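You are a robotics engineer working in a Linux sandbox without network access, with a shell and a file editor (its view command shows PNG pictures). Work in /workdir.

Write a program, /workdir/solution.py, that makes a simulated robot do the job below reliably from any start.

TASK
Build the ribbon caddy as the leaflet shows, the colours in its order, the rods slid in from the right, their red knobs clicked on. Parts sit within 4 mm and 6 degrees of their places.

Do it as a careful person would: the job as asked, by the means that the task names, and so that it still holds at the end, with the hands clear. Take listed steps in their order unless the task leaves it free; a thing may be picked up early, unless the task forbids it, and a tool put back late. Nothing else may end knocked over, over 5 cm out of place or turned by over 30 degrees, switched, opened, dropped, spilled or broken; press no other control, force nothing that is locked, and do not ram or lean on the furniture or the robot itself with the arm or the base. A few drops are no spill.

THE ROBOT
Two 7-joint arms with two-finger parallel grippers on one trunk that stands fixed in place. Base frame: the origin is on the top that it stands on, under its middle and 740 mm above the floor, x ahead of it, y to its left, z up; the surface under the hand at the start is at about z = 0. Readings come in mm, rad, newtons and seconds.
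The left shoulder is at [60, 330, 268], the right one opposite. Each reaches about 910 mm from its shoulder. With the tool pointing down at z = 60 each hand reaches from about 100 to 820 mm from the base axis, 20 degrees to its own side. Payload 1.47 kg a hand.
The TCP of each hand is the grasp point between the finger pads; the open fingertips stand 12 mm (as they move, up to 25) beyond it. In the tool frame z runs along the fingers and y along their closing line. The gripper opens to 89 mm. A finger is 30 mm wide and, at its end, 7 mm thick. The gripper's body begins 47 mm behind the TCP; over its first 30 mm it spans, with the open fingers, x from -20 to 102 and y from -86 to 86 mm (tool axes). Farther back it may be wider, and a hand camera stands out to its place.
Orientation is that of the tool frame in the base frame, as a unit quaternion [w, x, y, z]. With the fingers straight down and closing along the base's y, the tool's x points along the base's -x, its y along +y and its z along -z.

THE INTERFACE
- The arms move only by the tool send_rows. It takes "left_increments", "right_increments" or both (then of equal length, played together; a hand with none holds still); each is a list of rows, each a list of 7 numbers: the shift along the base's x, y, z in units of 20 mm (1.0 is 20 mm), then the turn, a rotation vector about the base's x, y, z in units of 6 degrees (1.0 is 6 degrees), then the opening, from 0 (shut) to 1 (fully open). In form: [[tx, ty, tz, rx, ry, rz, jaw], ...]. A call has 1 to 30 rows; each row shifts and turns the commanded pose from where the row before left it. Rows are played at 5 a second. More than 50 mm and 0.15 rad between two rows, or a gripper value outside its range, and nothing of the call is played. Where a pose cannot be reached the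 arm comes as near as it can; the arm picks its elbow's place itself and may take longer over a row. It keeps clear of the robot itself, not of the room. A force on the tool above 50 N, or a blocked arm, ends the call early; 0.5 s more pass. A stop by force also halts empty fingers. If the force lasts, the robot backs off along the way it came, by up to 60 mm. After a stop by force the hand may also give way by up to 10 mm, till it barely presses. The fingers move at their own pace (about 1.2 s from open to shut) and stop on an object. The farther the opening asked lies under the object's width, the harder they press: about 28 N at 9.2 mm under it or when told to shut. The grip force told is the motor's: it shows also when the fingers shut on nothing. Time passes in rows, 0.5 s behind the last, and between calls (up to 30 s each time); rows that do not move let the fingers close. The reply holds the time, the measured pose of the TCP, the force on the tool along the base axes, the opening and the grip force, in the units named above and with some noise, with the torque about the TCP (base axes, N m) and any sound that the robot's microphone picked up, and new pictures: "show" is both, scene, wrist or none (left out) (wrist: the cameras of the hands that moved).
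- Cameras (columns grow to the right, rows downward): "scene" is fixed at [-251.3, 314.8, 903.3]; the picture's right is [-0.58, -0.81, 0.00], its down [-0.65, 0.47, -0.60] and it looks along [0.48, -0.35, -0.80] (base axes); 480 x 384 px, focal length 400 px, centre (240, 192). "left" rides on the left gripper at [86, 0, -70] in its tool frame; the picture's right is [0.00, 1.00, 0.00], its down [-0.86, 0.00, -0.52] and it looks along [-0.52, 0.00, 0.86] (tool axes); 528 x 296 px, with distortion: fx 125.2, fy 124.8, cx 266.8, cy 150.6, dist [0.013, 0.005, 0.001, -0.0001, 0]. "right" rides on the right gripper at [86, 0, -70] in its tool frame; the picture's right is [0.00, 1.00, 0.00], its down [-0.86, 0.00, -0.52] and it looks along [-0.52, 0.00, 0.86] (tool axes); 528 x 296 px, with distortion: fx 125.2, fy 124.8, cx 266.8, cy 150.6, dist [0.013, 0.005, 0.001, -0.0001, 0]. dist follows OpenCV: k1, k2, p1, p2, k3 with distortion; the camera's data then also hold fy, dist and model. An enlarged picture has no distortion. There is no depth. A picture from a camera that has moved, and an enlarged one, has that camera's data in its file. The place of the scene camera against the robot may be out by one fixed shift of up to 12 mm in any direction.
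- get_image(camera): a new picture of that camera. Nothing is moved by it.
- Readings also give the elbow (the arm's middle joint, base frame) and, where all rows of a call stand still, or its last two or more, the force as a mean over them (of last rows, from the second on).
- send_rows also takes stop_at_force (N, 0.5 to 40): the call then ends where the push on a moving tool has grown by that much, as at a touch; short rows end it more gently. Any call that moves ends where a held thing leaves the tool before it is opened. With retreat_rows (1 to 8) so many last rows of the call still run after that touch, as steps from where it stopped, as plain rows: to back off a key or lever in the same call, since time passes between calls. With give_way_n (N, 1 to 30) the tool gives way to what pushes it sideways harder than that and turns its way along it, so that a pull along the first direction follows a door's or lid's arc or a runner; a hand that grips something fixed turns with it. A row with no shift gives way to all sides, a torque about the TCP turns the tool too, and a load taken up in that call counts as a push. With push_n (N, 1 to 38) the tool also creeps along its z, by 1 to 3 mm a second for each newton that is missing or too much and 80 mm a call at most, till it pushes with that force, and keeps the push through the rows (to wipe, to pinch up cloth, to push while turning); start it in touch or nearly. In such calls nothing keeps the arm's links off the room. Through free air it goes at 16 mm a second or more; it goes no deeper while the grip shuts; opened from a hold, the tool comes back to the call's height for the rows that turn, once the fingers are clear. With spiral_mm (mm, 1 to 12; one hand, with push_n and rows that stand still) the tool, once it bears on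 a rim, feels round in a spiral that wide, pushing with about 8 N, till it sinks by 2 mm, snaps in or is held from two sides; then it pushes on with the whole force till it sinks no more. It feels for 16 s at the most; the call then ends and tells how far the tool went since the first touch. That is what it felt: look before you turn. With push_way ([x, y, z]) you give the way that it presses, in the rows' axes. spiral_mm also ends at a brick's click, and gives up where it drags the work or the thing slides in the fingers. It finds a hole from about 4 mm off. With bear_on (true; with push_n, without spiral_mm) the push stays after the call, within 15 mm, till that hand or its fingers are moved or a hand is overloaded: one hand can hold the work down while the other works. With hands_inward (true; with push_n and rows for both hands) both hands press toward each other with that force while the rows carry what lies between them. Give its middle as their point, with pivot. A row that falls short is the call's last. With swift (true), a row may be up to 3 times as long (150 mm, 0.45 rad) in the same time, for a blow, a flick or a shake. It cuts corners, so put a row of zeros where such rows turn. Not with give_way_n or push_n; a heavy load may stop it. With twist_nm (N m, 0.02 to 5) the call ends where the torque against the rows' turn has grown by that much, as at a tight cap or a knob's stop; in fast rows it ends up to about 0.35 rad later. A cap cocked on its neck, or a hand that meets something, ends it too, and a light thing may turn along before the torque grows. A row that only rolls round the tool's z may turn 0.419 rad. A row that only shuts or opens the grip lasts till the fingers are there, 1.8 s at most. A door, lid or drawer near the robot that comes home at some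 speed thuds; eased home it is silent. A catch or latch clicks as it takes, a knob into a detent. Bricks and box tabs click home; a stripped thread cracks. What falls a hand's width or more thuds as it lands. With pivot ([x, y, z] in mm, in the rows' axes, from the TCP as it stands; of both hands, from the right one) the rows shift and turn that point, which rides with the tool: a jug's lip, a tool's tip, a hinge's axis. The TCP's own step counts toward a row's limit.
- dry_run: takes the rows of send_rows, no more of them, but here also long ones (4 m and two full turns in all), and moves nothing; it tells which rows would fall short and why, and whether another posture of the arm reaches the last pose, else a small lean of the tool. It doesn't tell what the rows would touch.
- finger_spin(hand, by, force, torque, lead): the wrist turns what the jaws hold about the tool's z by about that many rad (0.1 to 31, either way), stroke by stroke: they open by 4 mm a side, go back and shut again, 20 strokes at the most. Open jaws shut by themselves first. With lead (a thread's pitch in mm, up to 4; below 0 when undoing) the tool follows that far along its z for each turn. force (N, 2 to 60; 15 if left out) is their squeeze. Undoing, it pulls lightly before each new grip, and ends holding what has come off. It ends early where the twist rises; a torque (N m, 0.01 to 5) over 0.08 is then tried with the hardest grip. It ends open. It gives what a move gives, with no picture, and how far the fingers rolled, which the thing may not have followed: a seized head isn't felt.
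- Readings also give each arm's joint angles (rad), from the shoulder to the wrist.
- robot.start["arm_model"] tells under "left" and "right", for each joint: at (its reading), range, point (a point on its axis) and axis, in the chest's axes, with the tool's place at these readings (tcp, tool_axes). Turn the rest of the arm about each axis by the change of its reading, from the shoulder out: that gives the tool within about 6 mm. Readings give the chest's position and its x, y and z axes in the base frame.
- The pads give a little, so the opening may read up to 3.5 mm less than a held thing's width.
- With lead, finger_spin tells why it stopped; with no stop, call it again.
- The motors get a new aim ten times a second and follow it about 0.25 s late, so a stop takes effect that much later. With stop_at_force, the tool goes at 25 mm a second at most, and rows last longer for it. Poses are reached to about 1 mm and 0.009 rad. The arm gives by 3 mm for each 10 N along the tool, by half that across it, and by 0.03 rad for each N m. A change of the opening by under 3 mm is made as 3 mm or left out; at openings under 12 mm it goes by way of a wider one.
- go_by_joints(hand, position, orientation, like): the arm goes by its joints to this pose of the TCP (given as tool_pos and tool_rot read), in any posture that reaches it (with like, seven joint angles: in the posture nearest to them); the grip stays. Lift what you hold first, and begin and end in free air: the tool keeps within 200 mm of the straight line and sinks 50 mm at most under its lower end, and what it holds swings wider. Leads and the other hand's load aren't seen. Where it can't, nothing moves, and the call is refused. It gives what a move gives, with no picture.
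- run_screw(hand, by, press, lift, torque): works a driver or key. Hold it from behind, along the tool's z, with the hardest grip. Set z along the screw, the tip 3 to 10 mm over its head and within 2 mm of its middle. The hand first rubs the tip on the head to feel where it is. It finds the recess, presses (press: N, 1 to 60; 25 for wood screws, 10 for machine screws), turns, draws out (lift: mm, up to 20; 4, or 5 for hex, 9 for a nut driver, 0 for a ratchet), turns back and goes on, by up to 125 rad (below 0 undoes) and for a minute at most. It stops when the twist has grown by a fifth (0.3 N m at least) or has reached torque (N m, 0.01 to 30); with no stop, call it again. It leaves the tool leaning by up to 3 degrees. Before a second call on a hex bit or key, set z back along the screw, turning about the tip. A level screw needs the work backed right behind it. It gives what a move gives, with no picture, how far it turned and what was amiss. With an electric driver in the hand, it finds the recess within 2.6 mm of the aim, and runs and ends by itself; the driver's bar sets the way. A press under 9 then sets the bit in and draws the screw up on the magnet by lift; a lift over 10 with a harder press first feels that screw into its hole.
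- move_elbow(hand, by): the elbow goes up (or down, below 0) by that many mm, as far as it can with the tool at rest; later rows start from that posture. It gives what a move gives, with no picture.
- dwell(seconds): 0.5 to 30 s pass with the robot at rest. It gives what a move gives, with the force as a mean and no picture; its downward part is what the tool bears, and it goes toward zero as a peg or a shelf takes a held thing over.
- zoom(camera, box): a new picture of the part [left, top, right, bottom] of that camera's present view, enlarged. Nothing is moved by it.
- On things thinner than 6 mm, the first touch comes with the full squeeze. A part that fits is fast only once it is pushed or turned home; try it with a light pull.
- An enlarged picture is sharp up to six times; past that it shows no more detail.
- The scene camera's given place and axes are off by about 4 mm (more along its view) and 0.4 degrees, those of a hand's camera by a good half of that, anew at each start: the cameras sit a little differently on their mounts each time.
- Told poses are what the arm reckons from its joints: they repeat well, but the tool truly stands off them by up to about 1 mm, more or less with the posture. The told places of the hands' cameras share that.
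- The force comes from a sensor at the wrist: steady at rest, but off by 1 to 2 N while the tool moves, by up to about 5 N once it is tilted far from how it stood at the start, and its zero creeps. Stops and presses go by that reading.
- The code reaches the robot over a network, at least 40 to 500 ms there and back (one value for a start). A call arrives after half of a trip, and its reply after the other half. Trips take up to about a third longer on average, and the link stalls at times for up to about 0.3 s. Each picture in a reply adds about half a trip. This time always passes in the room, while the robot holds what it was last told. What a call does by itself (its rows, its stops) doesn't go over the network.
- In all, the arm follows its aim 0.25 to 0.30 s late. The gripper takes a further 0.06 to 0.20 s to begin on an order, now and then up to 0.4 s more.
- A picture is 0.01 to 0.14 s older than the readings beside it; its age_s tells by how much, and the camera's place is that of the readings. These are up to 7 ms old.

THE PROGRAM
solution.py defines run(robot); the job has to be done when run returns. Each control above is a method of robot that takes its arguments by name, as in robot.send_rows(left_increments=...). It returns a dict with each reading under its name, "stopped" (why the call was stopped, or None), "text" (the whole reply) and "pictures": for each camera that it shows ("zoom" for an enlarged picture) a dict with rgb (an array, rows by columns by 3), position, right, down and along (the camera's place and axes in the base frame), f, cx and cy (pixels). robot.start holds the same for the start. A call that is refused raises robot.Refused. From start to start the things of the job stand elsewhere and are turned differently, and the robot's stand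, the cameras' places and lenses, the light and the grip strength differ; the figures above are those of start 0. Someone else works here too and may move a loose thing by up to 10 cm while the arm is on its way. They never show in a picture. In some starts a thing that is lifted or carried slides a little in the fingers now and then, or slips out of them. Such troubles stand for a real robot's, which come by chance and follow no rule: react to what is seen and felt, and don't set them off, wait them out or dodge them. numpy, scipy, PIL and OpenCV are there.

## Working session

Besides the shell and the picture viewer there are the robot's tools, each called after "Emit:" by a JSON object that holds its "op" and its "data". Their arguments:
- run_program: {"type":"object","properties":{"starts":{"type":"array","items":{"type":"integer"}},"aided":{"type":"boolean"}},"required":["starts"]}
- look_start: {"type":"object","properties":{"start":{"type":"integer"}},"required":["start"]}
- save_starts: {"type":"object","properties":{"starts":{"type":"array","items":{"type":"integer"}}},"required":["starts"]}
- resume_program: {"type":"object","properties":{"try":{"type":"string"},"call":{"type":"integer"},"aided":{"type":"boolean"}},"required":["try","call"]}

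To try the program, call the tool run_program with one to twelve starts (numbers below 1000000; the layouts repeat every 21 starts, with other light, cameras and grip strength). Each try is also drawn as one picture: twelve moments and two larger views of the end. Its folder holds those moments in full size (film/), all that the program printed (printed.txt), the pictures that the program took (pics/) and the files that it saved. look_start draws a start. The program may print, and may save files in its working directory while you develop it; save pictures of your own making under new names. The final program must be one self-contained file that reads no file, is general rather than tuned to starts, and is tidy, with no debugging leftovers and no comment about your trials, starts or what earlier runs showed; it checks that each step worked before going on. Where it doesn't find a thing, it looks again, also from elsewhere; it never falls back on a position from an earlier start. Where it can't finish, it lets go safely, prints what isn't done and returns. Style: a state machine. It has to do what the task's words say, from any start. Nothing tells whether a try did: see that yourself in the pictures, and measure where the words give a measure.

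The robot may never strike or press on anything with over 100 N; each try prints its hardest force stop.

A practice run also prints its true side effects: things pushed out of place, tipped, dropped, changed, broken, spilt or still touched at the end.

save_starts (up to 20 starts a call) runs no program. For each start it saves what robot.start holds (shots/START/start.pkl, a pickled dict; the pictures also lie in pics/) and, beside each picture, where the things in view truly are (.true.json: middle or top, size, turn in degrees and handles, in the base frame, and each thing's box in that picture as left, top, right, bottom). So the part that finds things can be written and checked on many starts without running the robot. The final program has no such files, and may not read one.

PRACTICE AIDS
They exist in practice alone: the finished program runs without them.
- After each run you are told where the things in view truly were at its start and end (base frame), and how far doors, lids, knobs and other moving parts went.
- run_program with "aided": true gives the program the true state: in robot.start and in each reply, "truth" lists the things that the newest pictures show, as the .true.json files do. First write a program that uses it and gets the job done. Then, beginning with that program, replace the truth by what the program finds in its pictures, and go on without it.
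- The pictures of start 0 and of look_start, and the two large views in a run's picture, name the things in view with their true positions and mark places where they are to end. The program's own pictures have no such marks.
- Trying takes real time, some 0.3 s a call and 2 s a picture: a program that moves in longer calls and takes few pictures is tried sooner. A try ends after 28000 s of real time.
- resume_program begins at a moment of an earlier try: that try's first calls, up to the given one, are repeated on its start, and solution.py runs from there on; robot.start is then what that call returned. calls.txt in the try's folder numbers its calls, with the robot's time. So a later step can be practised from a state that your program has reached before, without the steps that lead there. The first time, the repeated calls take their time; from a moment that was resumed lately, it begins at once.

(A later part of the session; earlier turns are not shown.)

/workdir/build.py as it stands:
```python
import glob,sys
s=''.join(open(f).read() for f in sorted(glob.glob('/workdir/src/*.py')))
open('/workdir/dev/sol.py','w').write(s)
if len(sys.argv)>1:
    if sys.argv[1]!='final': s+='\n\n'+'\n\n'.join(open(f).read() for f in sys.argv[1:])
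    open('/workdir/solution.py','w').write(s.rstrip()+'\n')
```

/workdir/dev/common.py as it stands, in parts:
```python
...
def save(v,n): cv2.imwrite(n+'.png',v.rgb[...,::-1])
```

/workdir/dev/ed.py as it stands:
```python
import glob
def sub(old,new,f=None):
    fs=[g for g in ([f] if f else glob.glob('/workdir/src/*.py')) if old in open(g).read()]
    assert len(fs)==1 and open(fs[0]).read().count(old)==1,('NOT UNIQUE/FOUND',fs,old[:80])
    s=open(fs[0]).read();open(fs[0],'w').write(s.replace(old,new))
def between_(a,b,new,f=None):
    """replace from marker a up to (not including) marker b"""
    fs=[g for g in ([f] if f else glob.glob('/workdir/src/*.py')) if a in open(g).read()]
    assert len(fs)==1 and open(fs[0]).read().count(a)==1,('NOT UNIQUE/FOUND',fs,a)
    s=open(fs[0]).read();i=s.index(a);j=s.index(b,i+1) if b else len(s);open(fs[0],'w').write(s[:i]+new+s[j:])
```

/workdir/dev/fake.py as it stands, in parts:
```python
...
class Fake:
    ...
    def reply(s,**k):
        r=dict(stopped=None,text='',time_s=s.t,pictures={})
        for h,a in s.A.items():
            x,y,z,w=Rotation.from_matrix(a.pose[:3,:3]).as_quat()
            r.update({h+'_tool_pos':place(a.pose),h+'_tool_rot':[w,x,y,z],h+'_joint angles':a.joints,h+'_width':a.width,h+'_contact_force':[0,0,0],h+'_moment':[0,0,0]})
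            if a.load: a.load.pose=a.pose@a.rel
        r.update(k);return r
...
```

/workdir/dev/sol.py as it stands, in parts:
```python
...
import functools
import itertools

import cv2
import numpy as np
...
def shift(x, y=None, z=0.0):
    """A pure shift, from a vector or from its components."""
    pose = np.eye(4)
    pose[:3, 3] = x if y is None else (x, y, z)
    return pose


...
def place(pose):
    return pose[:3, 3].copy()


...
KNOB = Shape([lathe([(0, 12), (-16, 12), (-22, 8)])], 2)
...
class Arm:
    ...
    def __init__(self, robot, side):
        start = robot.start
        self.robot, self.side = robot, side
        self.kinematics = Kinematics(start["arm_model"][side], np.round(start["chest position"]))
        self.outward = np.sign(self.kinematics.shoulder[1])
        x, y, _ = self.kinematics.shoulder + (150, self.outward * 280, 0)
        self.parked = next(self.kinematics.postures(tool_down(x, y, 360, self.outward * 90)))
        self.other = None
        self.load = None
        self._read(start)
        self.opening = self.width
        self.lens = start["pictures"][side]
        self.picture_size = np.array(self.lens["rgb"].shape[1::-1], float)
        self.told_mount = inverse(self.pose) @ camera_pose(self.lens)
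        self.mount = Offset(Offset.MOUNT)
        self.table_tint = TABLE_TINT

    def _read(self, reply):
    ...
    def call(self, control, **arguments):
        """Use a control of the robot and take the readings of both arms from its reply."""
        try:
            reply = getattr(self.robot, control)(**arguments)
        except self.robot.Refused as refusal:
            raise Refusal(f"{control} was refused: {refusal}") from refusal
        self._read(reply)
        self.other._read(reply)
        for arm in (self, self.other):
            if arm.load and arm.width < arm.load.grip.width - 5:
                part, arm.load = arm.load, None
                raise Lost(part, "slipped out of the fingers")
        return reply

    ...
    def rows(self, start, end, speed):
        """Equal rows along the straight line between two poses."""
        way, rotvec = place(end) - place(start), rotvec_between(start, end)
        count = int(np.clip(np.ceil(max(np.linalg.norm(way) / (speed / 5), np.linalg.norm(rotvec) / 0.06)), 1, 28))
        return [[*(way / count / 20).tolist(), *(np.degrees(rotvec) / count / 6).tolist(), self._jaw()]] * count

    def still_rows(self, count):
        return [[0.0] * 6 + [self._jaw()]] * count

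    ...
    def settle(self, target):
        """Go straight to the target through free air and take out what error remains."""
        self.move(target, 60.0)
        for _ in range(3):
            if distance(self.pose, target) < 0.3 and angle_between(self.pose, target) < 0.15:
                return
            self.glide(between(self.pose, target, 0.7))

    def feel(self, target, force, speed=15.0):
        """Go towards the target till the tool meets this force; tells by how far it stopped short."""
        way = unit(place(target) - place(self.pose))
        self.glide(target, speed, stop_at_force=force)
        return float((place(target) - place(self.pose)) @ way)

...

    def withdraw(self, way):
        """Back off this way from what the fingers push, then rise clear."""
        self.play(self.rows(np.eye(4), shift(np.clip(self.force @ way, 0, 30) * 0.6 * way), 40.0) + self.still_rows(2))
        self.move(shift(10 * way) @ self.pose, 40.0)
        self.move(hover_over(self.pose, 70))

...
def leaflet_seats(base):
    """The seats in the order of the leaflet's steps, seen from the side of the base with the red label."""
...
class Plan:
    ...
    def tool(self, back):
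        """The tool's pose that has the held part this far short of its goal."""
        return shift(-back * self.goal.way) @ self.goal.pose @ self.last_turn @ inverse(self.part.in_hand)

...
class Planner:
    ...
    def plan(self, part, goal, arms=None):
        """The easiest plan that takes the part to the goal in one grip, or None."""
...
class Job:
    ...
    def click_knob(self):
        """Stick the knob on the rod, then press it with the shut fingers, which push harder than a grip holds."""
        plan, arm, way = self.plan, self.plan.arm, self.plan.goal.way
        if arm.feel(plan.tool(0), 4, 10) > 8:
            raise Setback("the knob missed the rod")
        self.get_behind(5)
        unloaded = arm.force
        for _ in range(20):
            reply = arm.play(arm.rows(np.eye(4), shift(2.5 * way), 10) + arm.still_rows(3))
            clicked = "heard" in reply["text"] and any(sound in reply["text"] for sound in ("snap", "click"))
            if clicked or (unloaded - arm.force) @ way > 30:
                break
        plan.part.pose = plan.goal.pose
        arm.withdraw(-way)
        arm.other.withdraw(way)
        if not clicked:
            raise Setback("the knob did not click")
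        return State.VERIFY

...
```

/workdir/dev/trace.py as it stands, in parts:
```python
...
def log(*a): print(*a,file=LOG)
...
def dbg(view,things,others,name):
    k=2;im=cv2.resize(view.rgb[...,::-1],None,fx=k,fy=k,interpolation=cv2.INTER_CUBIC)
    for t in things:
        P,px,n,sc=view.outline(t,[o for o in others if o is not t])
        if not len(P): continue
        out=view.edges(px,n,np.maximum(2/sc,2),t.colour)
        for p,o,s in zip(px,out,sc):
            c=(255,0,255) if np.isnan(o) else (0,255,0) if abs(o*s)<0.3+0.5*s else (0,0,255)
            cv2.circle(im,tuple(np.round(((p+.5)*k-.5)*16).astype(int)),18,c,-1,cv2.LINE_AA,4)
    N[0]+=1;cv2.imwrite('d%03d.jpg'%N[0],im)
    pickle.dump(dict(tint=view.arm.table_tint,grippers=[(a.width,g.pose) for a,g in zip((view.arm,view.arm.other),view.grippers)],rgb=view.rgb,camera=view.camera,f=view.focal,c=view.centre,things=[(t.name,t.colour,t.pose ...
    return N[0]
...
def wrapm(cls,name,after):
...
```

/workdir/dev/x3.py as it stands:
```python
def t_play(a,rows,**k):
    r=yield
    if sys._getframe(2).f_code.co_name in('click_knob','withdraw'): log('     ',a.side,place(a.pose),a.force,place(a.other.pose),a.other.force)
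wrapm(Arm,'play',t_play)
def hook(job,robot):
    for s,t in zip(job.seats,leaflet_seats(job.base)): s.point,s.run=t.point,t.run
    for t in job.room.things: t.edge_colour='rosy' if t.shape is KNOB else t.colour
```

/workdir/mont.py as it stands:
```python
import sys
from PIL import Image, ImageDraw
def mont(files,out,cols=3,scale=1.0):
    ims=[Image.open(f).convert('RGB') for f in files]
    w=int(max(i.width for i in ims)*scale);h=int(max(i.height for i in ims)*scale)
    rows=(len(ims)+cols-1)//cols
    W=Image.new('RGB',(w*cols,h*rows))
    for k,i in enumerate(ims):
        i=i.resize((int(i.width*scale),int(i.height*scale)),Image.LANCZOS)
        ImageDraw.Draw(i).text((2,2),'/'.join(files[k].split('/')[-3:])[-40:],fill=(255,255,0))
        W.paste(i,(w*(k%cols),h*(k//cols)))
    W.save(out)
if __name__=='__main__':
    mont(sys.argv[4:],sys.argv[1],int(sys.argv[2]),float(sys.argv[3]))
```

View /tmp/m.png

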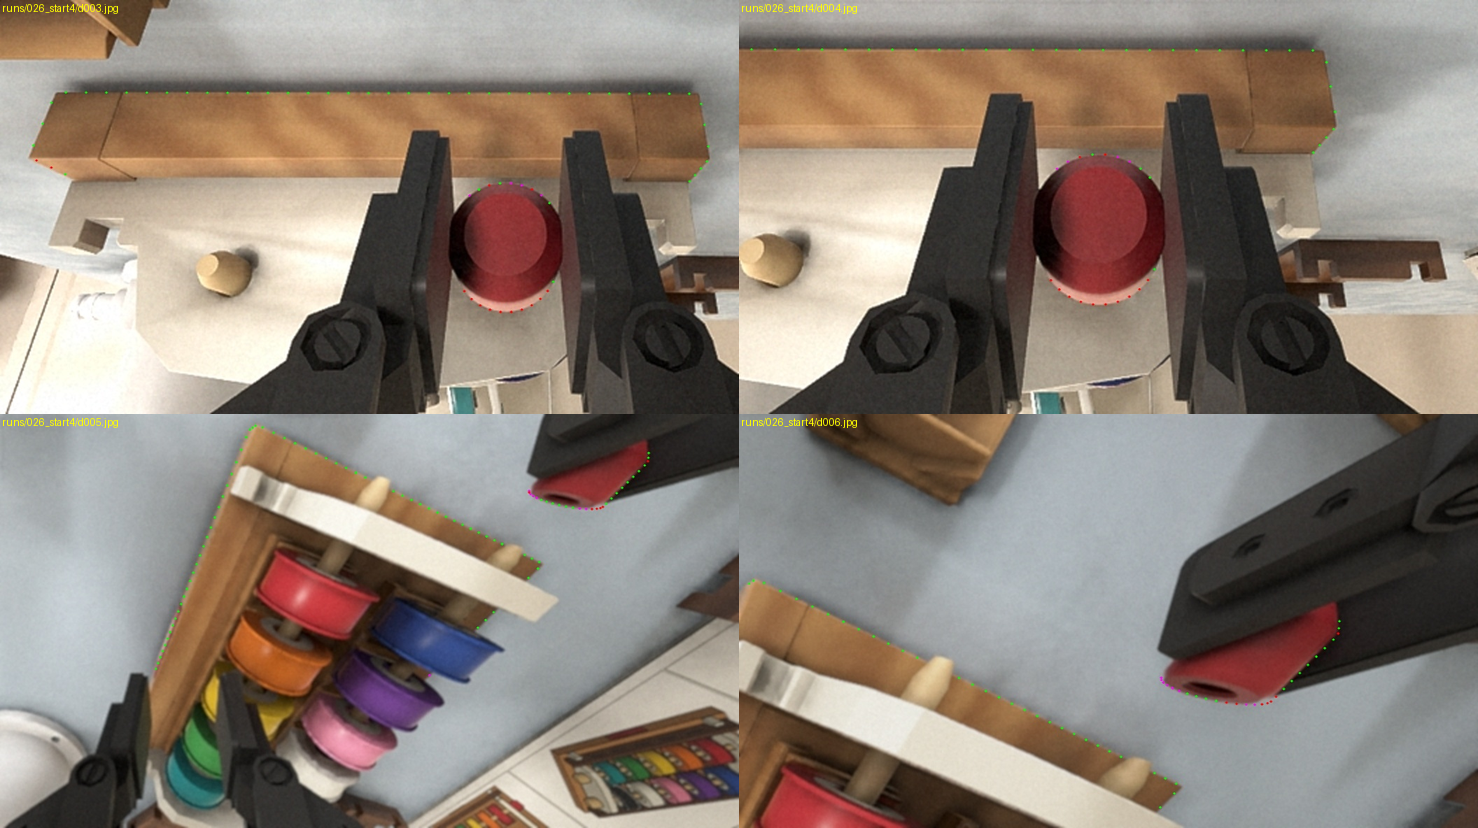

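```bash
cd /workdir && python3 - <<'EOF'
exec(open('/workdir/dev/ed.py').read())
sub('''        if arm.feel(plan.tool(0), 4, 10) > 8:
''','''        high = shift(0, 0, 0.7)  # the rod can give upwards, but not downwards
        arm.settle(high @ plan.tool(20))
        if arm.feel(high @ plan.tool(0), 10, 10) > 8:
''')
EOF
sed -i 's/np.maximum(2\/sc,2),t.colour)/np.maximum(2\/sc,2),t.edge_colour)/' dev/trace.py
python3 build.py dev/trace.py dev/x3.py
```

```text
(no output)
```

Emit:
{"op": "resume_program", "data": {"try": "025_start4", "call": 548, "aided": true}}

```text
start 4: the program ran to its end; ended at 1219 s after 66 calls; force stops 0; side effects: none; picture: runs/027_start4/film.png
truly, at the start (base frame, mm): caddy base middle [252.0, -131.0, 20.0], turned 89.0 degrees; end panel middle [260.0, -377.0, 40.0], turned -20.0 degrees; slotted bar middle [421.0, 198.0, 12.0], turned -94.0 degrees; end panel middle [243.0, -422.0, 40.0], turned -20.0 degrees; slotted bar middle [476.0, 133.0, 12.0], turned -82.0 degrees; satin ribbon reel middle [306.0, 204.0, 31.0], turned -180.0 degrees; satin ribbon reel middle [178.0, 140.0, 31.0], turned -179.0 degrees; satin ribbon reel middle [306.0, 116.0, 31.0], turned -180.0 degrees; satin ribbon reel middle [176.0, 228.0, 31.0], turned -179.0 degrees; satin ribbon reel middle [306.0, 292.0, 31.0], turned -180.0 degrees; satin ribbon reel middle [179.0, 96.0, 31.0], turned -179.0 degrees; satin ribbon reel middle [306.0, 160.0, 31.0], turned -180.0 degrees; satin ribbon reel middle [177.0, 184.0, 31.0], turned -179.0 degrees; satin ribbon reel middle [306.0, 248.0, 31.0], turned -180.0 degrees; satin ribbon reel middle [180.0, 52.0, 31.0], turned -179.0 degrees; reel rod middle [411.0, -345.0,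 17.0], turned 176.0 degrees
truly, at the end (base frame, mm): caddy base middle [246.0, -144.0, 20.0], turned -90.0 degrees; end panel middle [244.0, -35.0, 46.0], turned 1.0 degrees; slotted bar middle [421.0, 198.0, 12.0], turned -94.0 degrees; end panel middle [247.0, -254.0, 46.0], turned 1.0 degrees; slotted bar middle [476.0, 133.0, 12.0], turned -82.0 degrees; satin ribbon reel middle [206.0, -68.0, 51.0], turned -180.0 degrees; satin ribbon reel middle [206.0, -106.0, 51.0], turned 0.0 degrees; satin ribbon reel middle [207.0, -145.0, 51.0], turned -180.0 degrees; satin ribbon reel middle [207.0, -183.0, 51.0], turned -180.0 degrees; satin ribbon reel middle [207.0, -222.0, 51.0], turned 0.0 degrees; satin ribbon reel middle [284.0, -68.0, 51.0], turned 0.0 degrees; satin ribbon reel middle [284.0, -106.0, 51.0], turned -180.0 degrees; satin ribbon reel middle [285.0, -144.0, 51.0], turned 0.0 degrees; satin ribbon reel middle [285.0, -182.0, 51.0], turned 0.0 degrees; satin ribbon reel middle [285.0, -220.0, 51.0], turned 0.0 degrees; reel rod middle [285.0, -147.0, 52.0], turned -179.0 degrees
CLICK_KNOB: the knob did not click
```

```bash
cd /workdir; grep -v "taken\|REFUSED\|^\[" runs/027_*/log.txt; cat runs/027_*/printed.txt | tail
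```

```text
  PLAN knob [360.  51.  11.] -> back knob [283. -29.  52.] left grip 1 slant 60/30 [ 1.26  0.8   0.    2.72  0.84 -1.28  0.32] [0.99 0.01 0.   2.66 1.49 0.27 1.15]
   confirm knob 1.00 fill 0.95 [ 0.01 -0.82  1.62  0.52 -0.   -0.  ] d 1
   confirm knob 1.00 fill 0.95 [ 0.    0.05 -0.4  -0.22 -0.   -0.  ] d 2
   feel left 8 N short 0.4 off [ 0.37  0.39 -0.18 -0.01 -0.07 -0.04] F [-0.9  0.4  0.1] w 38.4
   measure base 0.98 [-0.13  0.31 -0.24  0.01 -0.09 -0.08] part 0.92 fill 0.91 [-0.33 -0.15  0.77  0.   -0.05 -0.  ] rel [-151.42   37.99   54.06] d [3, 4, 5, 6]
   feel right 6 N short -0.7 off [ 0.52 -0.17  0.7   0.16  0.06  0.05] F [0.3 0.5 0.8] w 0.0
   feel right 4 N short 0.1 off [-0.08 -0.07 -0.31 -0.4  -0.19 -0.03] F [ 0.7 -0.5  0.4] w 0.0
   feel left 10 N short 3.9 off [ 3.61  0.13 -1.6  -0.08  0.08 -0.16] F [-0.1  7.   1.1] w 23.9
      left [283.6  30.   62.3] [-0.5  0.3 -0.2] [ 285.9 -291.6   71.5] [ 0.4 -0.7  0.4]
      left [284.2  27.5  62.3] [-0.3  0.7  0.2] [ 285.9 -291.6   71.5] [ 0.6 -0.8  0.4]
      left [284.5  24.7  61.9] [-0.5  0.6  0.1] [ 285.9 -291.6   71.5] [ 0.7 -0.9  0.5]
      left [283.7  23.3  62.2] [-0.1  2.5  0.3] [ 285.8 -291.8   71.5] [ 0.7 -2.2  0.3]
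      left [283.8  22.6  62.2] [-0.5  6.7  2. ] [ 285.8 -292.5   71.6] [ 0.7 -5.5  0.7]
      left [283.8  21.5  62.1] [-0.2  8.7  1.6] [ 285.7 -293.    71.5] [ 0.8 -7.9  0.7]
      left [284.2  20.5  61.2] [-1.1 11.2  2.4] [ 285.4 -293.7   71.5] [ 0.5 -9.8  0.7]
      left [284.3  19.8  60.9] [-0.4 13.8  3.4] [ 285.3 -294.1   71.5] [  0.7 -12.2   0.8]
      left [284.   18.4  60.7] [-1.  17.4  3.6] [ 285.2 -294.7   71.4] [  0.5 -15.2   1. ]
      left [284.5  17.9  60.9] [-1.5 21.1  5.9] [ 285.1 -294.9   71.3] [  0.5 -15.9   1.2]
      left [284.6  17.4  61. ] [-1.6 24.7  7.7] [ 285.  -295.2   71.3] [  0.6 -17.5   1.2]
      left [284.7  16.5  60.6] [-1.  27.3  8.5] [ 285.1 -295.8   71.2] [  0.7 -18.8   1.2]
      left [284.5  16.1  60.8] [-0.6 30.9 10. ] [ 285.1 -295.8   71.2] [  0.6 -19.4   1.2]
   TEXT 607 send_rows  ['heard: snap']
      left [284.1  20.2  61.7] [-0.6  4.5  0.8] [ 285.7 -292.6   71.4] [ 0.6 -4.4  0.6]
      right [ 285.9 -291.7   71.9] [ 0.8 -0.4  0.5] [283.3  41.3 132.3] [-0.8  0.2  0.5]
  !! CLICK_KNOB the knob did not click
END 612 1218.5 missing ['back knob', 'front knob', 'back bar', 'front bar']
CLICK_KNOB: the knob did not click
```

```bash
cd /workdir && python3 - <<'EOF'
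exec(open('/workdir/dev/ed.py').read())
between_('        unloaded = arm.force\n','        plan.part.pose = plan.goal.pose\n','''        arm.clicked = False
        arm.press_against_other(way, 32)
''')
sub("        if not clicked:\n","        if not arm.clicked:\n")
sub('''        self.other._read(reply)
''','''        self.other._read(reply)
        self.clicked |= bool(re.search(r"heard:.*(snap|click)", reply["text"]))
''')
sub("        self.load = None\n        self._read(start)","        self.load = None\n        self.clicked = False\n        self._read(start)")
sub("import itertools\n","import itertools\nimport re\n")
sub('''    def withdraw(self''','''    def press_against_other(self, way, most):
        """Push this way, giving to sideways forces while the other hand stands its ground, till there is a click."""
        other, stand, unloaded = self.other, self.other.pose, self.force
        for _ in range(25):
            force = self.force - unloaded
            if self.clicked or -force @ way > most:
                return
            steps = {self: 2.5 * way + 0.2 * (force - way * (force @ way)), other: place(stand) - place(other.pose)}
            self.call("send_rows", **{arm.side + "_increments": arm.rows(np.eye(4), shift(step), 100.0)
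                                      + arm.still_rows(4) for arm, step in steps.items()})

    def withdraw(self''')
EOF
cat > dev/x3.py <<'EOF'
def t_play(a,*x,**k):
    r=yield
    if sys._getframe(2).f_code.co_name in('press_against_other',): log('     ',a.side,place(a.pose),a.force,place(a.other.pose),a.other.force,r.get('heard'))
wrapm(Arm,'call',t_play)
def hook(job,robot):
    for s,t in zip(job.seats,leaflet_seats(job.base)): s.point,s.run=t.point,t.run
    for t in job.room.things: t.edge_colour='rosy' if t.shape is KNOB else t.colour
    for a in job.room.arms: a.clicked=False
EOF
python3 build.py dev/trace.py dev/x3.py
```

```text
(no output)
```

Emit:
{"op": "resume_program", "data": {"try": "025_start4", "call": 548, "aided": true}}

```text
start 4: the program ran to its end; ended at 1494 s after 200 calls; force stops 0; side effects: none; picture: runs/028_start4/film.png
truly, at the start (base frame, mm): caddy base middle [252.0, -131.0, 20.0], turned 89.0 degrees; end panel middle [260.0, -377.0, 40.0], turned -20.0 degrees; slotted bar middle [421.0, 198.0, 12.0], turned -94.0 degrees; end panel middle [243.0, -422.0, 40.0], turned -20.0 degrees; slotted bar middle [476.0, 133.0, 12.0], turned -82.0 degrees; satin ribbon reel middle [306.0, 204.0, 31.0], turned -180.0 degrees; satin ribbon reel middle [178.0, 140.0, 31.0], turned -179.0 degrees; satin ribbon reel middle [306.0, 116.0, 31.0], turned -180.0 degrees; satin ribbon reel middle [176.0, 228.0, 31.0], turned -179.0 degrees; satin ribbon reel middle [306.0, 292.0, 31.0], turned -180.0 degrees; satin ribbon reel middle [179.0, 96.0, 31.0], turned -179.0 degrees; satin ribbon reel middle [306.0, 160.0, 31.0], turned -180.0 degrees; satin ribbon reel middle [177.0, 184.0, 31.0], turned -179.0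 degrees; satin ribbon reel middle [306.0, 248.0, 31.0], turned -180.0 degrees; satin ribbon reel middle [180.0, 52.0, 31.0], turned -179.0 degrees; reel rod middle [411.0, -345.0, 17.0], turned 176.0 degrees
truly, at the end (base frame, mm): caddy base middle [246.0, -143.0, 20.0], turned -90.0 degrees; end panel middle [245.0, -35.0, 46.0], turned 0.0 degrees; slotted bar middle [166.0, -144.0, 40.0], turned -90.0 degrees; end panel middle [247.0, -253.0, 46.0], turned 0.0 degrees; slotted bar middle [326.0, -143.0, 40.0], turned -89.0 degrees; satin ribbon reel middle [206.0, -67.0, 51.0], turned -180.0 degrees; satin ribbon reel middle [206.0, -105.0, 51.0], turned 0.0 degrees; satin ribbon reel middle [207.0, -144.0, 51.0], turned 168.0 degrees; satin ribbon reel middle [207.0, -182.0, 51.0], turned -180.0 degrees; satin ribbon reel middle [207.0, -221.0, 51.0], turned 0.0 degrees; satin ribbon reel middle [284.0, -67.0, 51.0], turned 0.0 degrees; satin ribbon reel middle [284.0, -104.0, 51.0], turned 0.0 degrees; satin ribbon reel middle [285.0, -143.0, 51.0], turned 0.0 degrees; satin ribbon reel middle [285.0, -181.0, 51.0], turned 0.0 degrees; satin ribbon reel middle [285.0, -219.0, 51.0], turned 0.0 degrees; reel rod middle [285.0, -146.0, 52.0], turned -180.0 degrees
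```

```bash
cd /workdir; grep -v "taken\|REFUSED\|^\[" runs/028_*/log.txt; cat runs/028_*/printed.txt | tail
```

```text
  PLAN knob [360.  51.  11.] -> back knob [283. -29.  52.] left grip 1 slant 60/30 [ 1.26  0.8   0.    2.72  0.84 -1.28  0.32] [0.99 0.01 0.   2.66 1.49 0.27 1.15]
   confirm knob 1.00 fill 0.95 [ 0.01 -0.82  1.53  0.4  -0.   -0.  ] d 1
   confirm knob 1.00 fill 0.95 [ 0.01  0.14 -0.14 -0.2  -0.   -0.  ] d 2
   feel left 8 N short -0.2 off [-0.14  0.14  0.13 -0.03 -0.37  0.29] F [-0.4  0.3  0.3] w 38.4
   measure base 0.98 [ 0.01  0.38 -0.27 -0.01 -0.09 -0.09] part 0.98 fill 0.91 [-0.43 -0.23  0.47 -0.   -0.06 -0.  ] rel [-151.2    38.15   53.03] d [3, 4, 5, 6]
   feel right 6 N short -0.1 off [ 0.56  0.07  0.08  0.23 -0.02 -0.04] F [0.1 0.3 0.9] w 0.0
   feel right 4 N short 0.3 off [-0.24  0.67  0.46  0.07 -0.02 -0.04] F [0.6 0.  1.1] w 0.0
   feel left 10 N short 3.6 off [ 3.14 -0.35 -1.7  -0.2   0.37 -0.29] F [-0.5  6.2  0.3] w 23.9
      left [283.6  28.9  62.2] [-0.5  0.7  0.2] [ 286.7 -292.3   71.1] [0.6 0.1 0.6] None
      left [283.9  26.7  62.1] [-0.5  0.7  0.1] [ 286.7 -292.3   71.1] [0.4 0.1 0.5] None
      left [283.6  24.1  62.2] [-0.5  0.9  0.2] [ 286.7 -292.3   71.1] [0.6 0.  0.7] None
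      left [283.8  22.8  62. ] [-0.7  3.2  0.8] [ 286.7 -292.7   71.1] [ 0.4 -2.   0.6] None
      left [284.   22.2  61.4] [-0.6  7.2  2.3] [ 286.  -292.8   71. ] [ 0.7 -5.2  1.3] None
      left [284.2  21.9  61.2] [-0.9 10.4  1.9] [ 286.9 -293.2   71.4] [ 0.6 -8.5  1.1] None
      left [283.8  21.   60.9] [-0.3 13.5  1.6] [ 286.5 -293.    71.1] [  0.7 -13.2   1.2] None
   TEXT 601 send_rows  ['heard: snap']
      left [283.7  19.9  60.8] [-0.6 18.1  4.3] [ 286.4 -293.4   71. ] [  0.8 -15.1   1.3] snap
   measure base 0.97 [-0.2   0.21  0.13 -0.    0.04  0.03] part 1.00 fill 0.95 [-0.43  0.11 -1.01 -0.27  0.74  0.22] rel [-115.24   38.96   51.3 ] d [7, 8]
   truth end panel [-39.95 -17.7   -6.07] 0.0 0
   cpu 7
  PLAN knob [ 178. -577.   11.] -> spot [360.  50.   0.] right grip 7 slant 0/0 [-1.13 -0.17  0.    2.94  0.    0.37 -1.57] [ 0.9   0.38  0.    2.19 -0.    0.57 -1.45]
   confirm knob 0.98 fill 0.90 [ 0.03  0.13  0.39 -0.24  0.    0.  ] d 9
   confirm knob 0.95 fill 0.89 [ 0.04  0.17  0.15  0.3  -0.    0.  ] d 10
   feel right 8 N short -0.3 off [-0.4  -0.87  0.32 -0.2  -0.16 -0.02] F [0.4 0.3 0.5] w 38.0
   feel right 5 N short 2.7 off [ 0.35  1.17 -2.72 -0.04 -0.11  0.2 ] F [0.3 0.3 1.3] w 23.7
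   confirm knob 1.00 fill 0.93 [ 0.03  0.75  1.   -0.3   0.   -0.  ] d 11
   truth slotted bar [116.75  82.     1.03] -82.0 0
  PLAN knob [359.  51.  11.] -> front knob [206. -29.  52.] left grip 4 slant 30/61 [ 0.81  0.51  0.    1.95 -0.12  1.2  -0.16] [ 0.46  0.7   0.    2.83 -1.09 -1.22 -0.09]
   confirm knob 0.93 fill 0.92 [ 0.03  0.6   1.11  0.25 -0.    0.  ] d 12
   confirm knob 0.95 fill 0.91 [-0.01  0.07  0.58  0.53 -0.   -0.  ] d 13
   feel left 8 N short 0.1 off [ 0.19 -0.52 -0.17 -0.15 -0.21  0.12] F [-0.6  0.5  0.7] w 38.0
   measure base 0.86 [ 0.18  0.58 -0.    0.04 -0.01  0.11] part 0.95 fill 0.90 [ 0.    0.08  1.49 -0.   -0.05 -0.  ] rel [-151.14  -39.14   53.86] d [14, 15, 16, 17]
   feel right 6 N short 0.5 off [-0.05 -0.17 -0.47  0.27 -0.04 -0.07] F [0.6 0.5 0.6] w 0.0
   feel right 4 N short -0.2 off [ 0.15  0.37  0.12  0.27 -0.04 -0.07] F [ 0.1 -1.4  0.8] w 0.0
   feel left 10 N short 3.3 off [-2.15 -0.89 -2.59  0.06 -0.29 -0.23] F [-0.7  7.4  0.8] w 23.7
      left [205.7  31.5  51.4] [-0.3  0.4  0.9] [ 209.4 -292.3   71.3] [ 0.4 -1.3  0.6] None
      left [205.   29.4  51.3] [-0.4  0.4  0.7] [ 209.4 -292.3   71.3] [ 0.5 -1.3  0.5] None
      left [205.5  26.9  51.6] [-0.5  0.   0.5] [ 209.4 -292.3   71.3] [ 0.5 -0.9  0.2] None
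      left [205.4  25.8  51.6] [-0.4  3.1  0.9] [ 209.3 -292.7   71.2] [ 0.5 -2.5  0.4] None
      left [205.6  24.2  51.6] [-0.4  6.9  1.1] [ 208.9 -293.9   71.1] [ 0.1 -6.2  0.3] None
      left [205.7  23.8  51.6] [-1.2 12.2  1.5] [ 209.  -293.9   71. ] [  0.4 -11.8   1.9] None
   TEXT 680 send_rows  ['heard: snap']
      left [205.6  22.7  52.2] [-0.6 17.4  1.9] [ 208.4 -293.7   71.1] [  0.1 -16.7   0.7] snap
   measure base 1.00 [-0.82  0.26  0.09 -0.04  0.01 -0.05] part 0.98 fill 0.95 [-1.7   0.9  -0.26 -0.39  0.87  0.37] rel [-115.85  -38.5    52.11] d [18, 19]
   truth end panel [ 38.35 -16.67  -6.16] 0.0 0
  PLAN slotted bar [476. 133.  12.] -> back bar [ 327. -142.   28.] left grip 0 slant 0/0 [ 0.41  0.27  0.    2.32  0.    0.55 -1.03] [ 1.04  0.4   0.    2.01  0.    0.73 -0.52]
   confirm slotted bar 1.00 fill 0.99 [-1.01 -0.05  0.   -0.    0.    0.02] d 20
   confirm slotted bar 1.00 fill 0.98 [-0.68  0.08  0.02 -0.    0.    0.02] d 21
   feel left 8 N short -0.2 off [ 0.18  0.1   0.16 -0.08 -0.09 -0.1 ] F [-0.5  0.8  0.5] w 23.9
   measure base 0.96 [-0.17 -1.17  0.29  0.02  0.05 -0.  ] part 0.96 fill 0.73 [ 0.26 -0.52  0.39  0.12  0.24 -0.78] rel [ 1.48 79.7  72.97] d [22, 23]
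   feel left 5 N short 3.1 off [ 0.25 -0.48 -3.09  0.11 -0.22 -0.05] F [-0.4  0.4  1.1] w 9.9
   measure base 0.88 [ 0.04  0.23 -0.04 -0.   -0.02  0.11] part 0.96 fill 0.97 [ 0.45  0.25  0.36 -0.04 -0.5   0.23] rel [ 0.57 80.02 28.41] d [24, 25]
   truth slotted bar [ 0.14 -1.02  0.03] -89.0 0
  PLAN slotted bar [421. 198.  11.] -> front bar [ 166. -144.   28.] left grip 7 slant 0/0 [0.3  0.09 0.   2.58 0.   0.47 1.81] [ 1.34  0.24  0.    2.25 -0.    0.65  2.92]
   confirm slotted bar 1.00 fill 0.99 [-0.18 -0.6   0.03  0.   -0.   -0.  ] d 26
   confirm slotted bar 1.00 fill 0.99 [-0.17  0.07  0.03  0.   -0.    0.07] d 27
   feel left 8 N short 0.5 off [ 0.6  -1.06 -0.53  0.07 -0.25 -0.07] F [-0.9  0.4  0.3] w 23.9
   measure base 0.95 [ 0.25  0.03 -0.09  0.    0.01 -0.37] part 0.88 fill 0.79 [ 0.4   0.8   1.95 -0.05  0.24  0.04] rel [ -0.32 -80.28  74.47] d [28, 29]
   feel left 5 N short 4.3 off [ 0.16  1.1  -4.35  0.28 -0.08  0.14] F [-1.4  0.8  1.3] w 9.9
   measure base 1.00 [ 0.1   0.27  0.14  0.01 -0.01  0.03] part 0.99 fill 0.99 [ 0.    1.   -0.39  0.87 -0.32 -0.04] rel [ -0.14 -79.27  27.49] d [30, 31]
   truth slotted bar [-0.16 -0.36  0.01] -90.0 0
END 745 1493.8 missing []
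```

```bash
cd /workdir && ls runs/028_start4/film | tail -4; python3 - <<'EOF'
from PIL import Image
im=Image.open('/workdir/runs/028_start4/film.png');print(im.size)
w,h=im.size;im.crop((0,int(h*0.58),w,h)).save('/tmp/m.png')
EOF
```

```text
08_1352s.png
09_1424s.png
10_1424s.png
11_1494s.png
(1280, 1000)
```

View /tmp/m.png

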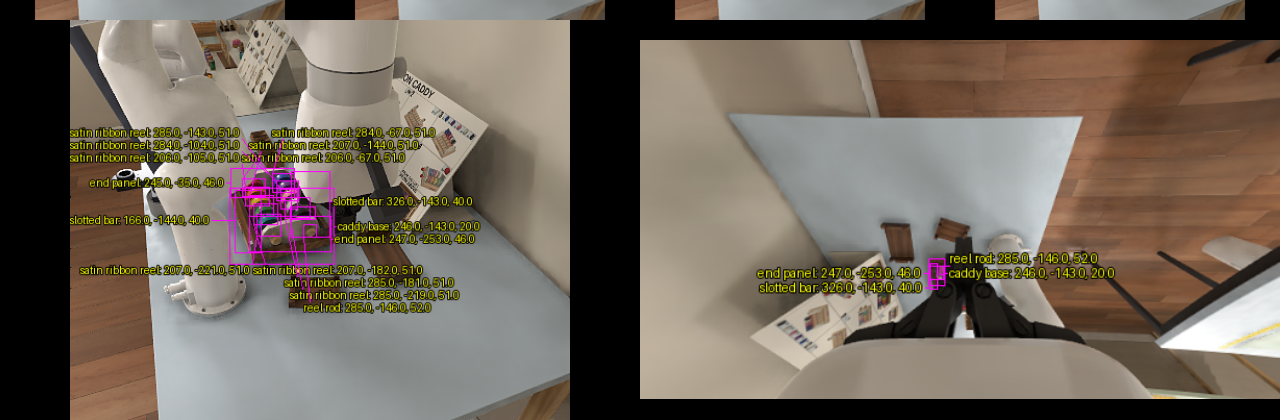

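```bash
cd /workdir; grep -v "find " runs/014_start0/log.txt | tail -22 | cut -c1-220
```

```text
   measure base 1.00 [ 0.15  0.02  0.49 -0.04 -0.17 -0.1 ] part 1.00 fill 1.00 [ 0.49 -0.11  0.78 -0.1  -0.01 -0.18] rel [-107.26   -0.42   37.23] d [6, 7]
[122 228s] LOWER
   feel right 5 N short 3.9 off [ 0.37 -0.4  -3.94 -0.21 -0.05  0.1 ] F [-0.7 -0.2  0.9] w 12.1
[123 231s] RELEASE
[125 235s] VERIFY
   measure base 0.98 [-0.09 -0.17  0.25  0.02 -0.04  0.04] part 1.00 fill 1.00 [-0.21  0.33  1.94  0.44  0.18 -0.2 ] rel [-109.11    0.59   13.77] d [8, 9]
   truth end panel [ 0.86 -0.05 -2.21] 0.0 0
[127 235s] CHOOSE
  PLAN end panel [ 255. -434.   42.] -> right panel [ 305. -239.   15.] right grip 2 slant 15/15 [-0.49 -0.34  0.    2.86  0.    0.88  0.  ] [ 0.3  -0.22  0.    2.73  0.09  0.88  0.23]
[127 235s] APPROACH
   confirm end panel 1.00 fill 1.00 [ 0.72  1.02  0.13 -0.    0.   -0.24] d 10
   confirm end panel 1.00 fill 1.00 [ 0.16 -0.07  0.29  0.   -0.   -0.1 ] d 11
[133 244s] GRASP
   feel right 8 N short -0.4 off [ 0.04  0.16  0.45  0.29 -0.02 -0.44] F [-0.3  0.1  0.6] w 28.1
[137 254s] CARRY
[138 256s] ALIGN
   measure base 0.84 [ 0.06 -0.02 -1.68 -0.05  0.22  0.02] part 0.72 fill 0.96 [ 0.31 -0.22 -5.89  0.3  -0.29  0.46] rel [109.62  -0.13  33.19] d [12, 13]
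[147 268s] LOWER
   feel right 5 N short 13.7 off [ -3.98  -0.15 -13.11  -0.11  -0.13  -0.11] F [ 1.4 -0.1 -1.1] w 12.1
  !! LOWER the end panel stopped 11 mm short
[148 269s] RECOVER
END 148 269.1 missing ['right panel', 'blue reel', 'purple reel', 'pink reel', 'white reel', 'black reel', 'red reel', 'orange reel', 'yellow reel', 'green reel', 'teal reel', 'back rod', 'front rod', 'back knob', 'front
```

```bash
cd /workdir && python3 mont.py /tmp/m.png 2 0.6 runs/014_start0/d01{2,3}.jpg; cat src/20_kin.py | sed -n 1,146p; cat dev/ld.py
```

```text
# ---------------------------------------------------------------------------
# The shape and the kinematics of an arm
# ---------------------------------------------------------------------------

FULL_OPENING = 88.9
CAMERA_BALL = np.array([(94.0, 0, -85, 25)])


def fingertip(width):
    """How far the fingertips stand beyond the TCP at this opening."""
    return float(np.interp(width, [0, 15, 29, 45, 59, 75, 89], [24.2, 24.8, 24.6, 23.3, 21.0, 17.0, 11.7]))


def ball_row(start, end, radius, count):
    """Balls (x, y, z, radius) evenly along a line."""
    return np.c_[np.linspace(start, end, count), np.full(count, float(radius))]


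def finger_balls(width):
    """The two pads and the ribs behind them as balls in the tool frame."""
    tip, rows = fingertip(width), []
    for side in (-1, 1):
        pad, rib = side * (width / 2 + 3.3), side * (width / 2 + 6.5)
        rows += [ball_row((x, pad, tip - 3.3), (x, pad, tip - 38), 3.3, 6) for x in (-12, -4, 4, 12)]
        rows += [ball_row((x, rib, tip - 14), (x, rib, tip - 44), 6.5, 5) for x in (-3, 3)]
    return np.vstack(rows)


def body_balls(width):
    """The rest of the gripper, with its camera, as balls in the tool frame."""
    tip = fingertip(width)
    rows = [ball_row((3, -30, -71), (3, 30, -71), 27, 3), ball_row((0, -18, -108), (0, 18, -108), 36, 2),
            ball_row((0, 0, -150), (0, 0, -258), 44, 4), CAMERA_BALL, [(60, 0, -110, 14), (-42, 0, -102, 27)]]
    rows += [ball_row((0, side * (width / 2 + 15.5), tip - 50), (0, side * (44 + 0.37 * width), tip - 72), 11, 3)
             for side in (-1, 1)]
    return np.vstack(rows)


def hand_balls(width):
    tip = fingertip(width)
    return np.vstack([body_balls(width), [(0, side * (width / 2 + 4), tip - 18, 22) for side in (-1, 1)]])


def moved_balls(pose, balls):
    return np.c_[apply(pose, balls[:, :3]), balls[:, 3]]


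def ball_gap(first, second):
    """The least room between two sets of balls."""
    apart = np.linalg.norm(first[:, None, :3] - second[None, :, :3], axis=2)
    return float((apart - first[:, None, 3] - second[None, :, 3]).min())


# The right arm's links with all joints at zero, from its shoulder: {joints before it: balls}. The left is its mirror.
LINK_BALLS = {
    0: np.vstack([ball_row((0, 0, -240), (0, 0, 0), 50, 8), [(0, 0, -285, 70), (-70, 0, -235, 28)]]),
    1: ball_row((0, 35, 0), (0, 70, 0), 52, 2),
    2: np.vstack([ball_row((0, 80, 45), (0, 60, 115), 52, 3), ball_row((0, 15, 130), (0, 0, 200), 52, 3)]),
    3: np.vstack([ball_row((10, 0, 235), (52, 0, 293), 50, 3), ball_row((52, -35, 293), (52, -68, 293), 48, 2)]),
    4: np.vstack([ball_row((35, -75, 325), (-15, -40, 390), 48, 3), ball_row((-25, -10, 410), (-25, 0, 480), 45, 3)]),
    5: np.vstack([ball_row((-25, -15, 520), (-25, -65, 635), 42, 4), [(-25, 0, 635, 44)]]),
    6: np.array([(-63.0, 0, 635, 46)]),
}
POST_BALLS = np.vstack([ball_row((0, 0, 20), (0, 0, 60), 48, 2), ball_row((50, 0, 92), (-75, 0, 92), 30, 5),
                        ball_row((-8, 0, 120), (-140, 0, 800), 26, 24)])


class Kinematics:
    """Where an arm's links are at given joint angles, and which angles reach a pose."""

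    WRIST_SEEDS = ((0.0, 1.2), (1.3, 1.0), (-1.3, 1.0), (0.0, -0.7))

    def __init__(self, model, chest):
        self.zero = np.array(model["at"])
        self.limits = np.array(model["range"])
        self.points = np.array(model["point"]) + chest
        self.axes = unit(model["axis"])
        self.shoulder = self.points[0]
        self.tool = shift(np.array(model["tcp"]) + chest)
        self.tool[:3, :3] = Rotation.from_matrix(np.array(model["tool_axes"]).T).as_matrix()
        upright = self.frames(np.zeros(7))
        mirror = np.array([1, np.sign(self.axes[0, 2]), 1, 1])
        self.links = {joint: moved_balls(inverse(upright[joint]) @ shift(self.shoulder), balls * mirror)
                      for joint, balls in LINK_BALLS.items()}

    def frames(self, joints):
        """How each link has moved from the model's posture, from the foot to the hand."""
        frames = [np.eye(4)]
        for point, axis, angle in zip(self.points, self.axes, joints - self.zero):
            step = spin(axis * angle)
            step[:3, 3] = point - step[:3, :3] @ point
            frames.append(frames[-1] @ step)
        return frames

    def tool_pose(self, joints):
        return self.frames(joints)[7] @ self.tool

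    def balls(self, joints):
        """The balls of each link, and the tool's pose."""
        frames = self.frames(joints)
        return [moved_balls(frames[joint], balls) for joint, balls in self.links.items()], frames[7] @ self.tool

    def postures(self, pose, swivel=0.0):
        """Joint angles that reach the pose well within their limits, with the third joint at swivel."""
        wrist = apply(pose, (0, 0, -247)) - self.shoulder
        if np.linalg.norm(wrist) > 720:
            return
        found = []
        for roll, pitch in self.WRIST_SEEDS:
            joints = np.array([np.radians(heading(wrist)) * self.axes[0, 2], 0, swivel, 2.0, roll, pitch, 0])
            frames = self.frames(joints)
            across, wanted = (frames[7] @ self.tool)[:3, 1], pose[:3, 1]
            joints[6] = np.arctan2(np.cross(across, wanted) @ frames[6][:3, :3] @ self.axes[6], across @ wanted)
            joints = self._converge(joints, pose)
            if joints is None:
                continue
            joints[::2] = wrap(joints[::2], 2 * np.pi)
            if self.is_easy(joints) and all(np.abs(joints - other).max() > 0.1 for other in found):
                found.append(joints)
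                yield joints

    def follow(self, joints, pose):
        """The joint angles after a short straight move from these to the pose, or None."""
        after = self._converge(joints, pose)
        return after if after is not None and self.is_easy(after) and np.abs(after - joints).max() < 1.3 else None

    def is_easy(self, joints):
        """Whether no joint is near a limit and the elbow is not stretched."""
        return np.minimum(joints - self.limits[:, 0], self.limits[:, 1] - joints).min() > 0.08 and joints[3] > 0.65

    def _converge(self, joints, pose):
        for _ in range(30):
            frames = np.array(self.frames(joints))
            tool = frames[7] @ self.tool
            error = np.r_[(place(pose) - place(tool)) / 300, rotvec_between(tool, pose)]
            if np.abs(error).max() < 5e-4:
                return joints
            axes = np.einsum("nij,nj->ni", frames[:7, :3, :3], self.axes)
            points = np.einsum("nij,nj->ni", frames[:7, :3, :3], self.points) + frames[:7, :3, 3]
            jacobian = np.c_[np.cross(axes, place(tool) - points) / 300, axes].T
            jacobian[:, 2] = 0
            step = jacobian.T @ np.linalg.solve(jacobian @ jacobian.T + 1e-4 * np.eye(6), error)
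            joints = joints + step * min(1.0, 0.5 / np.abs(step).max())
        return None


import sys,os,runpy,pickle,glob
os.makedirs('/tmp/ld',exist_ok=True);_c=os.getcwd();os.chdir('/tmp/ld')
exec(open('/workdir/dev/sol.py').read());exec(open('/workdir/dev/trace.py').read());os.chdir(_c);LOG=sys.stdout
def ld(f): return restore(f,None)[0]
```

View /tmp/m.png

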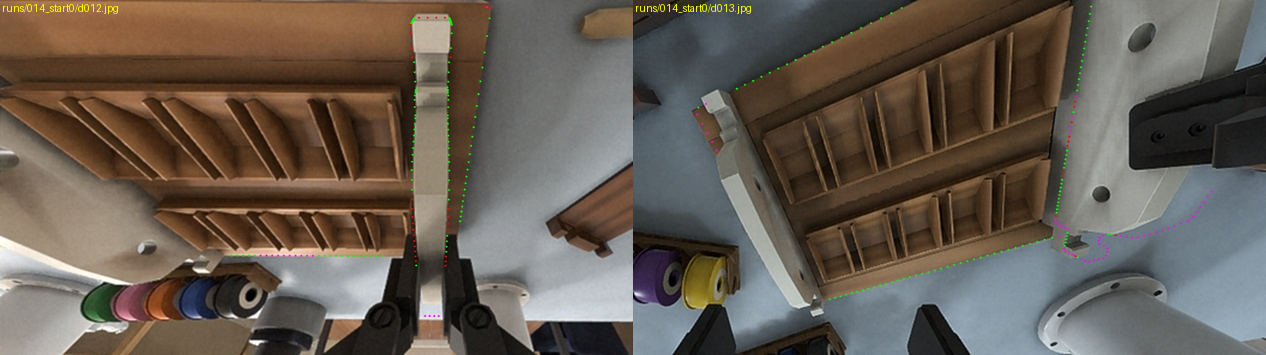

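```bash
cd /workdir && python3 mont.py /tmp/m.png 2 0.6 runs/025_start4/d0{05,12}.jpg
```

```text
(no output)
```

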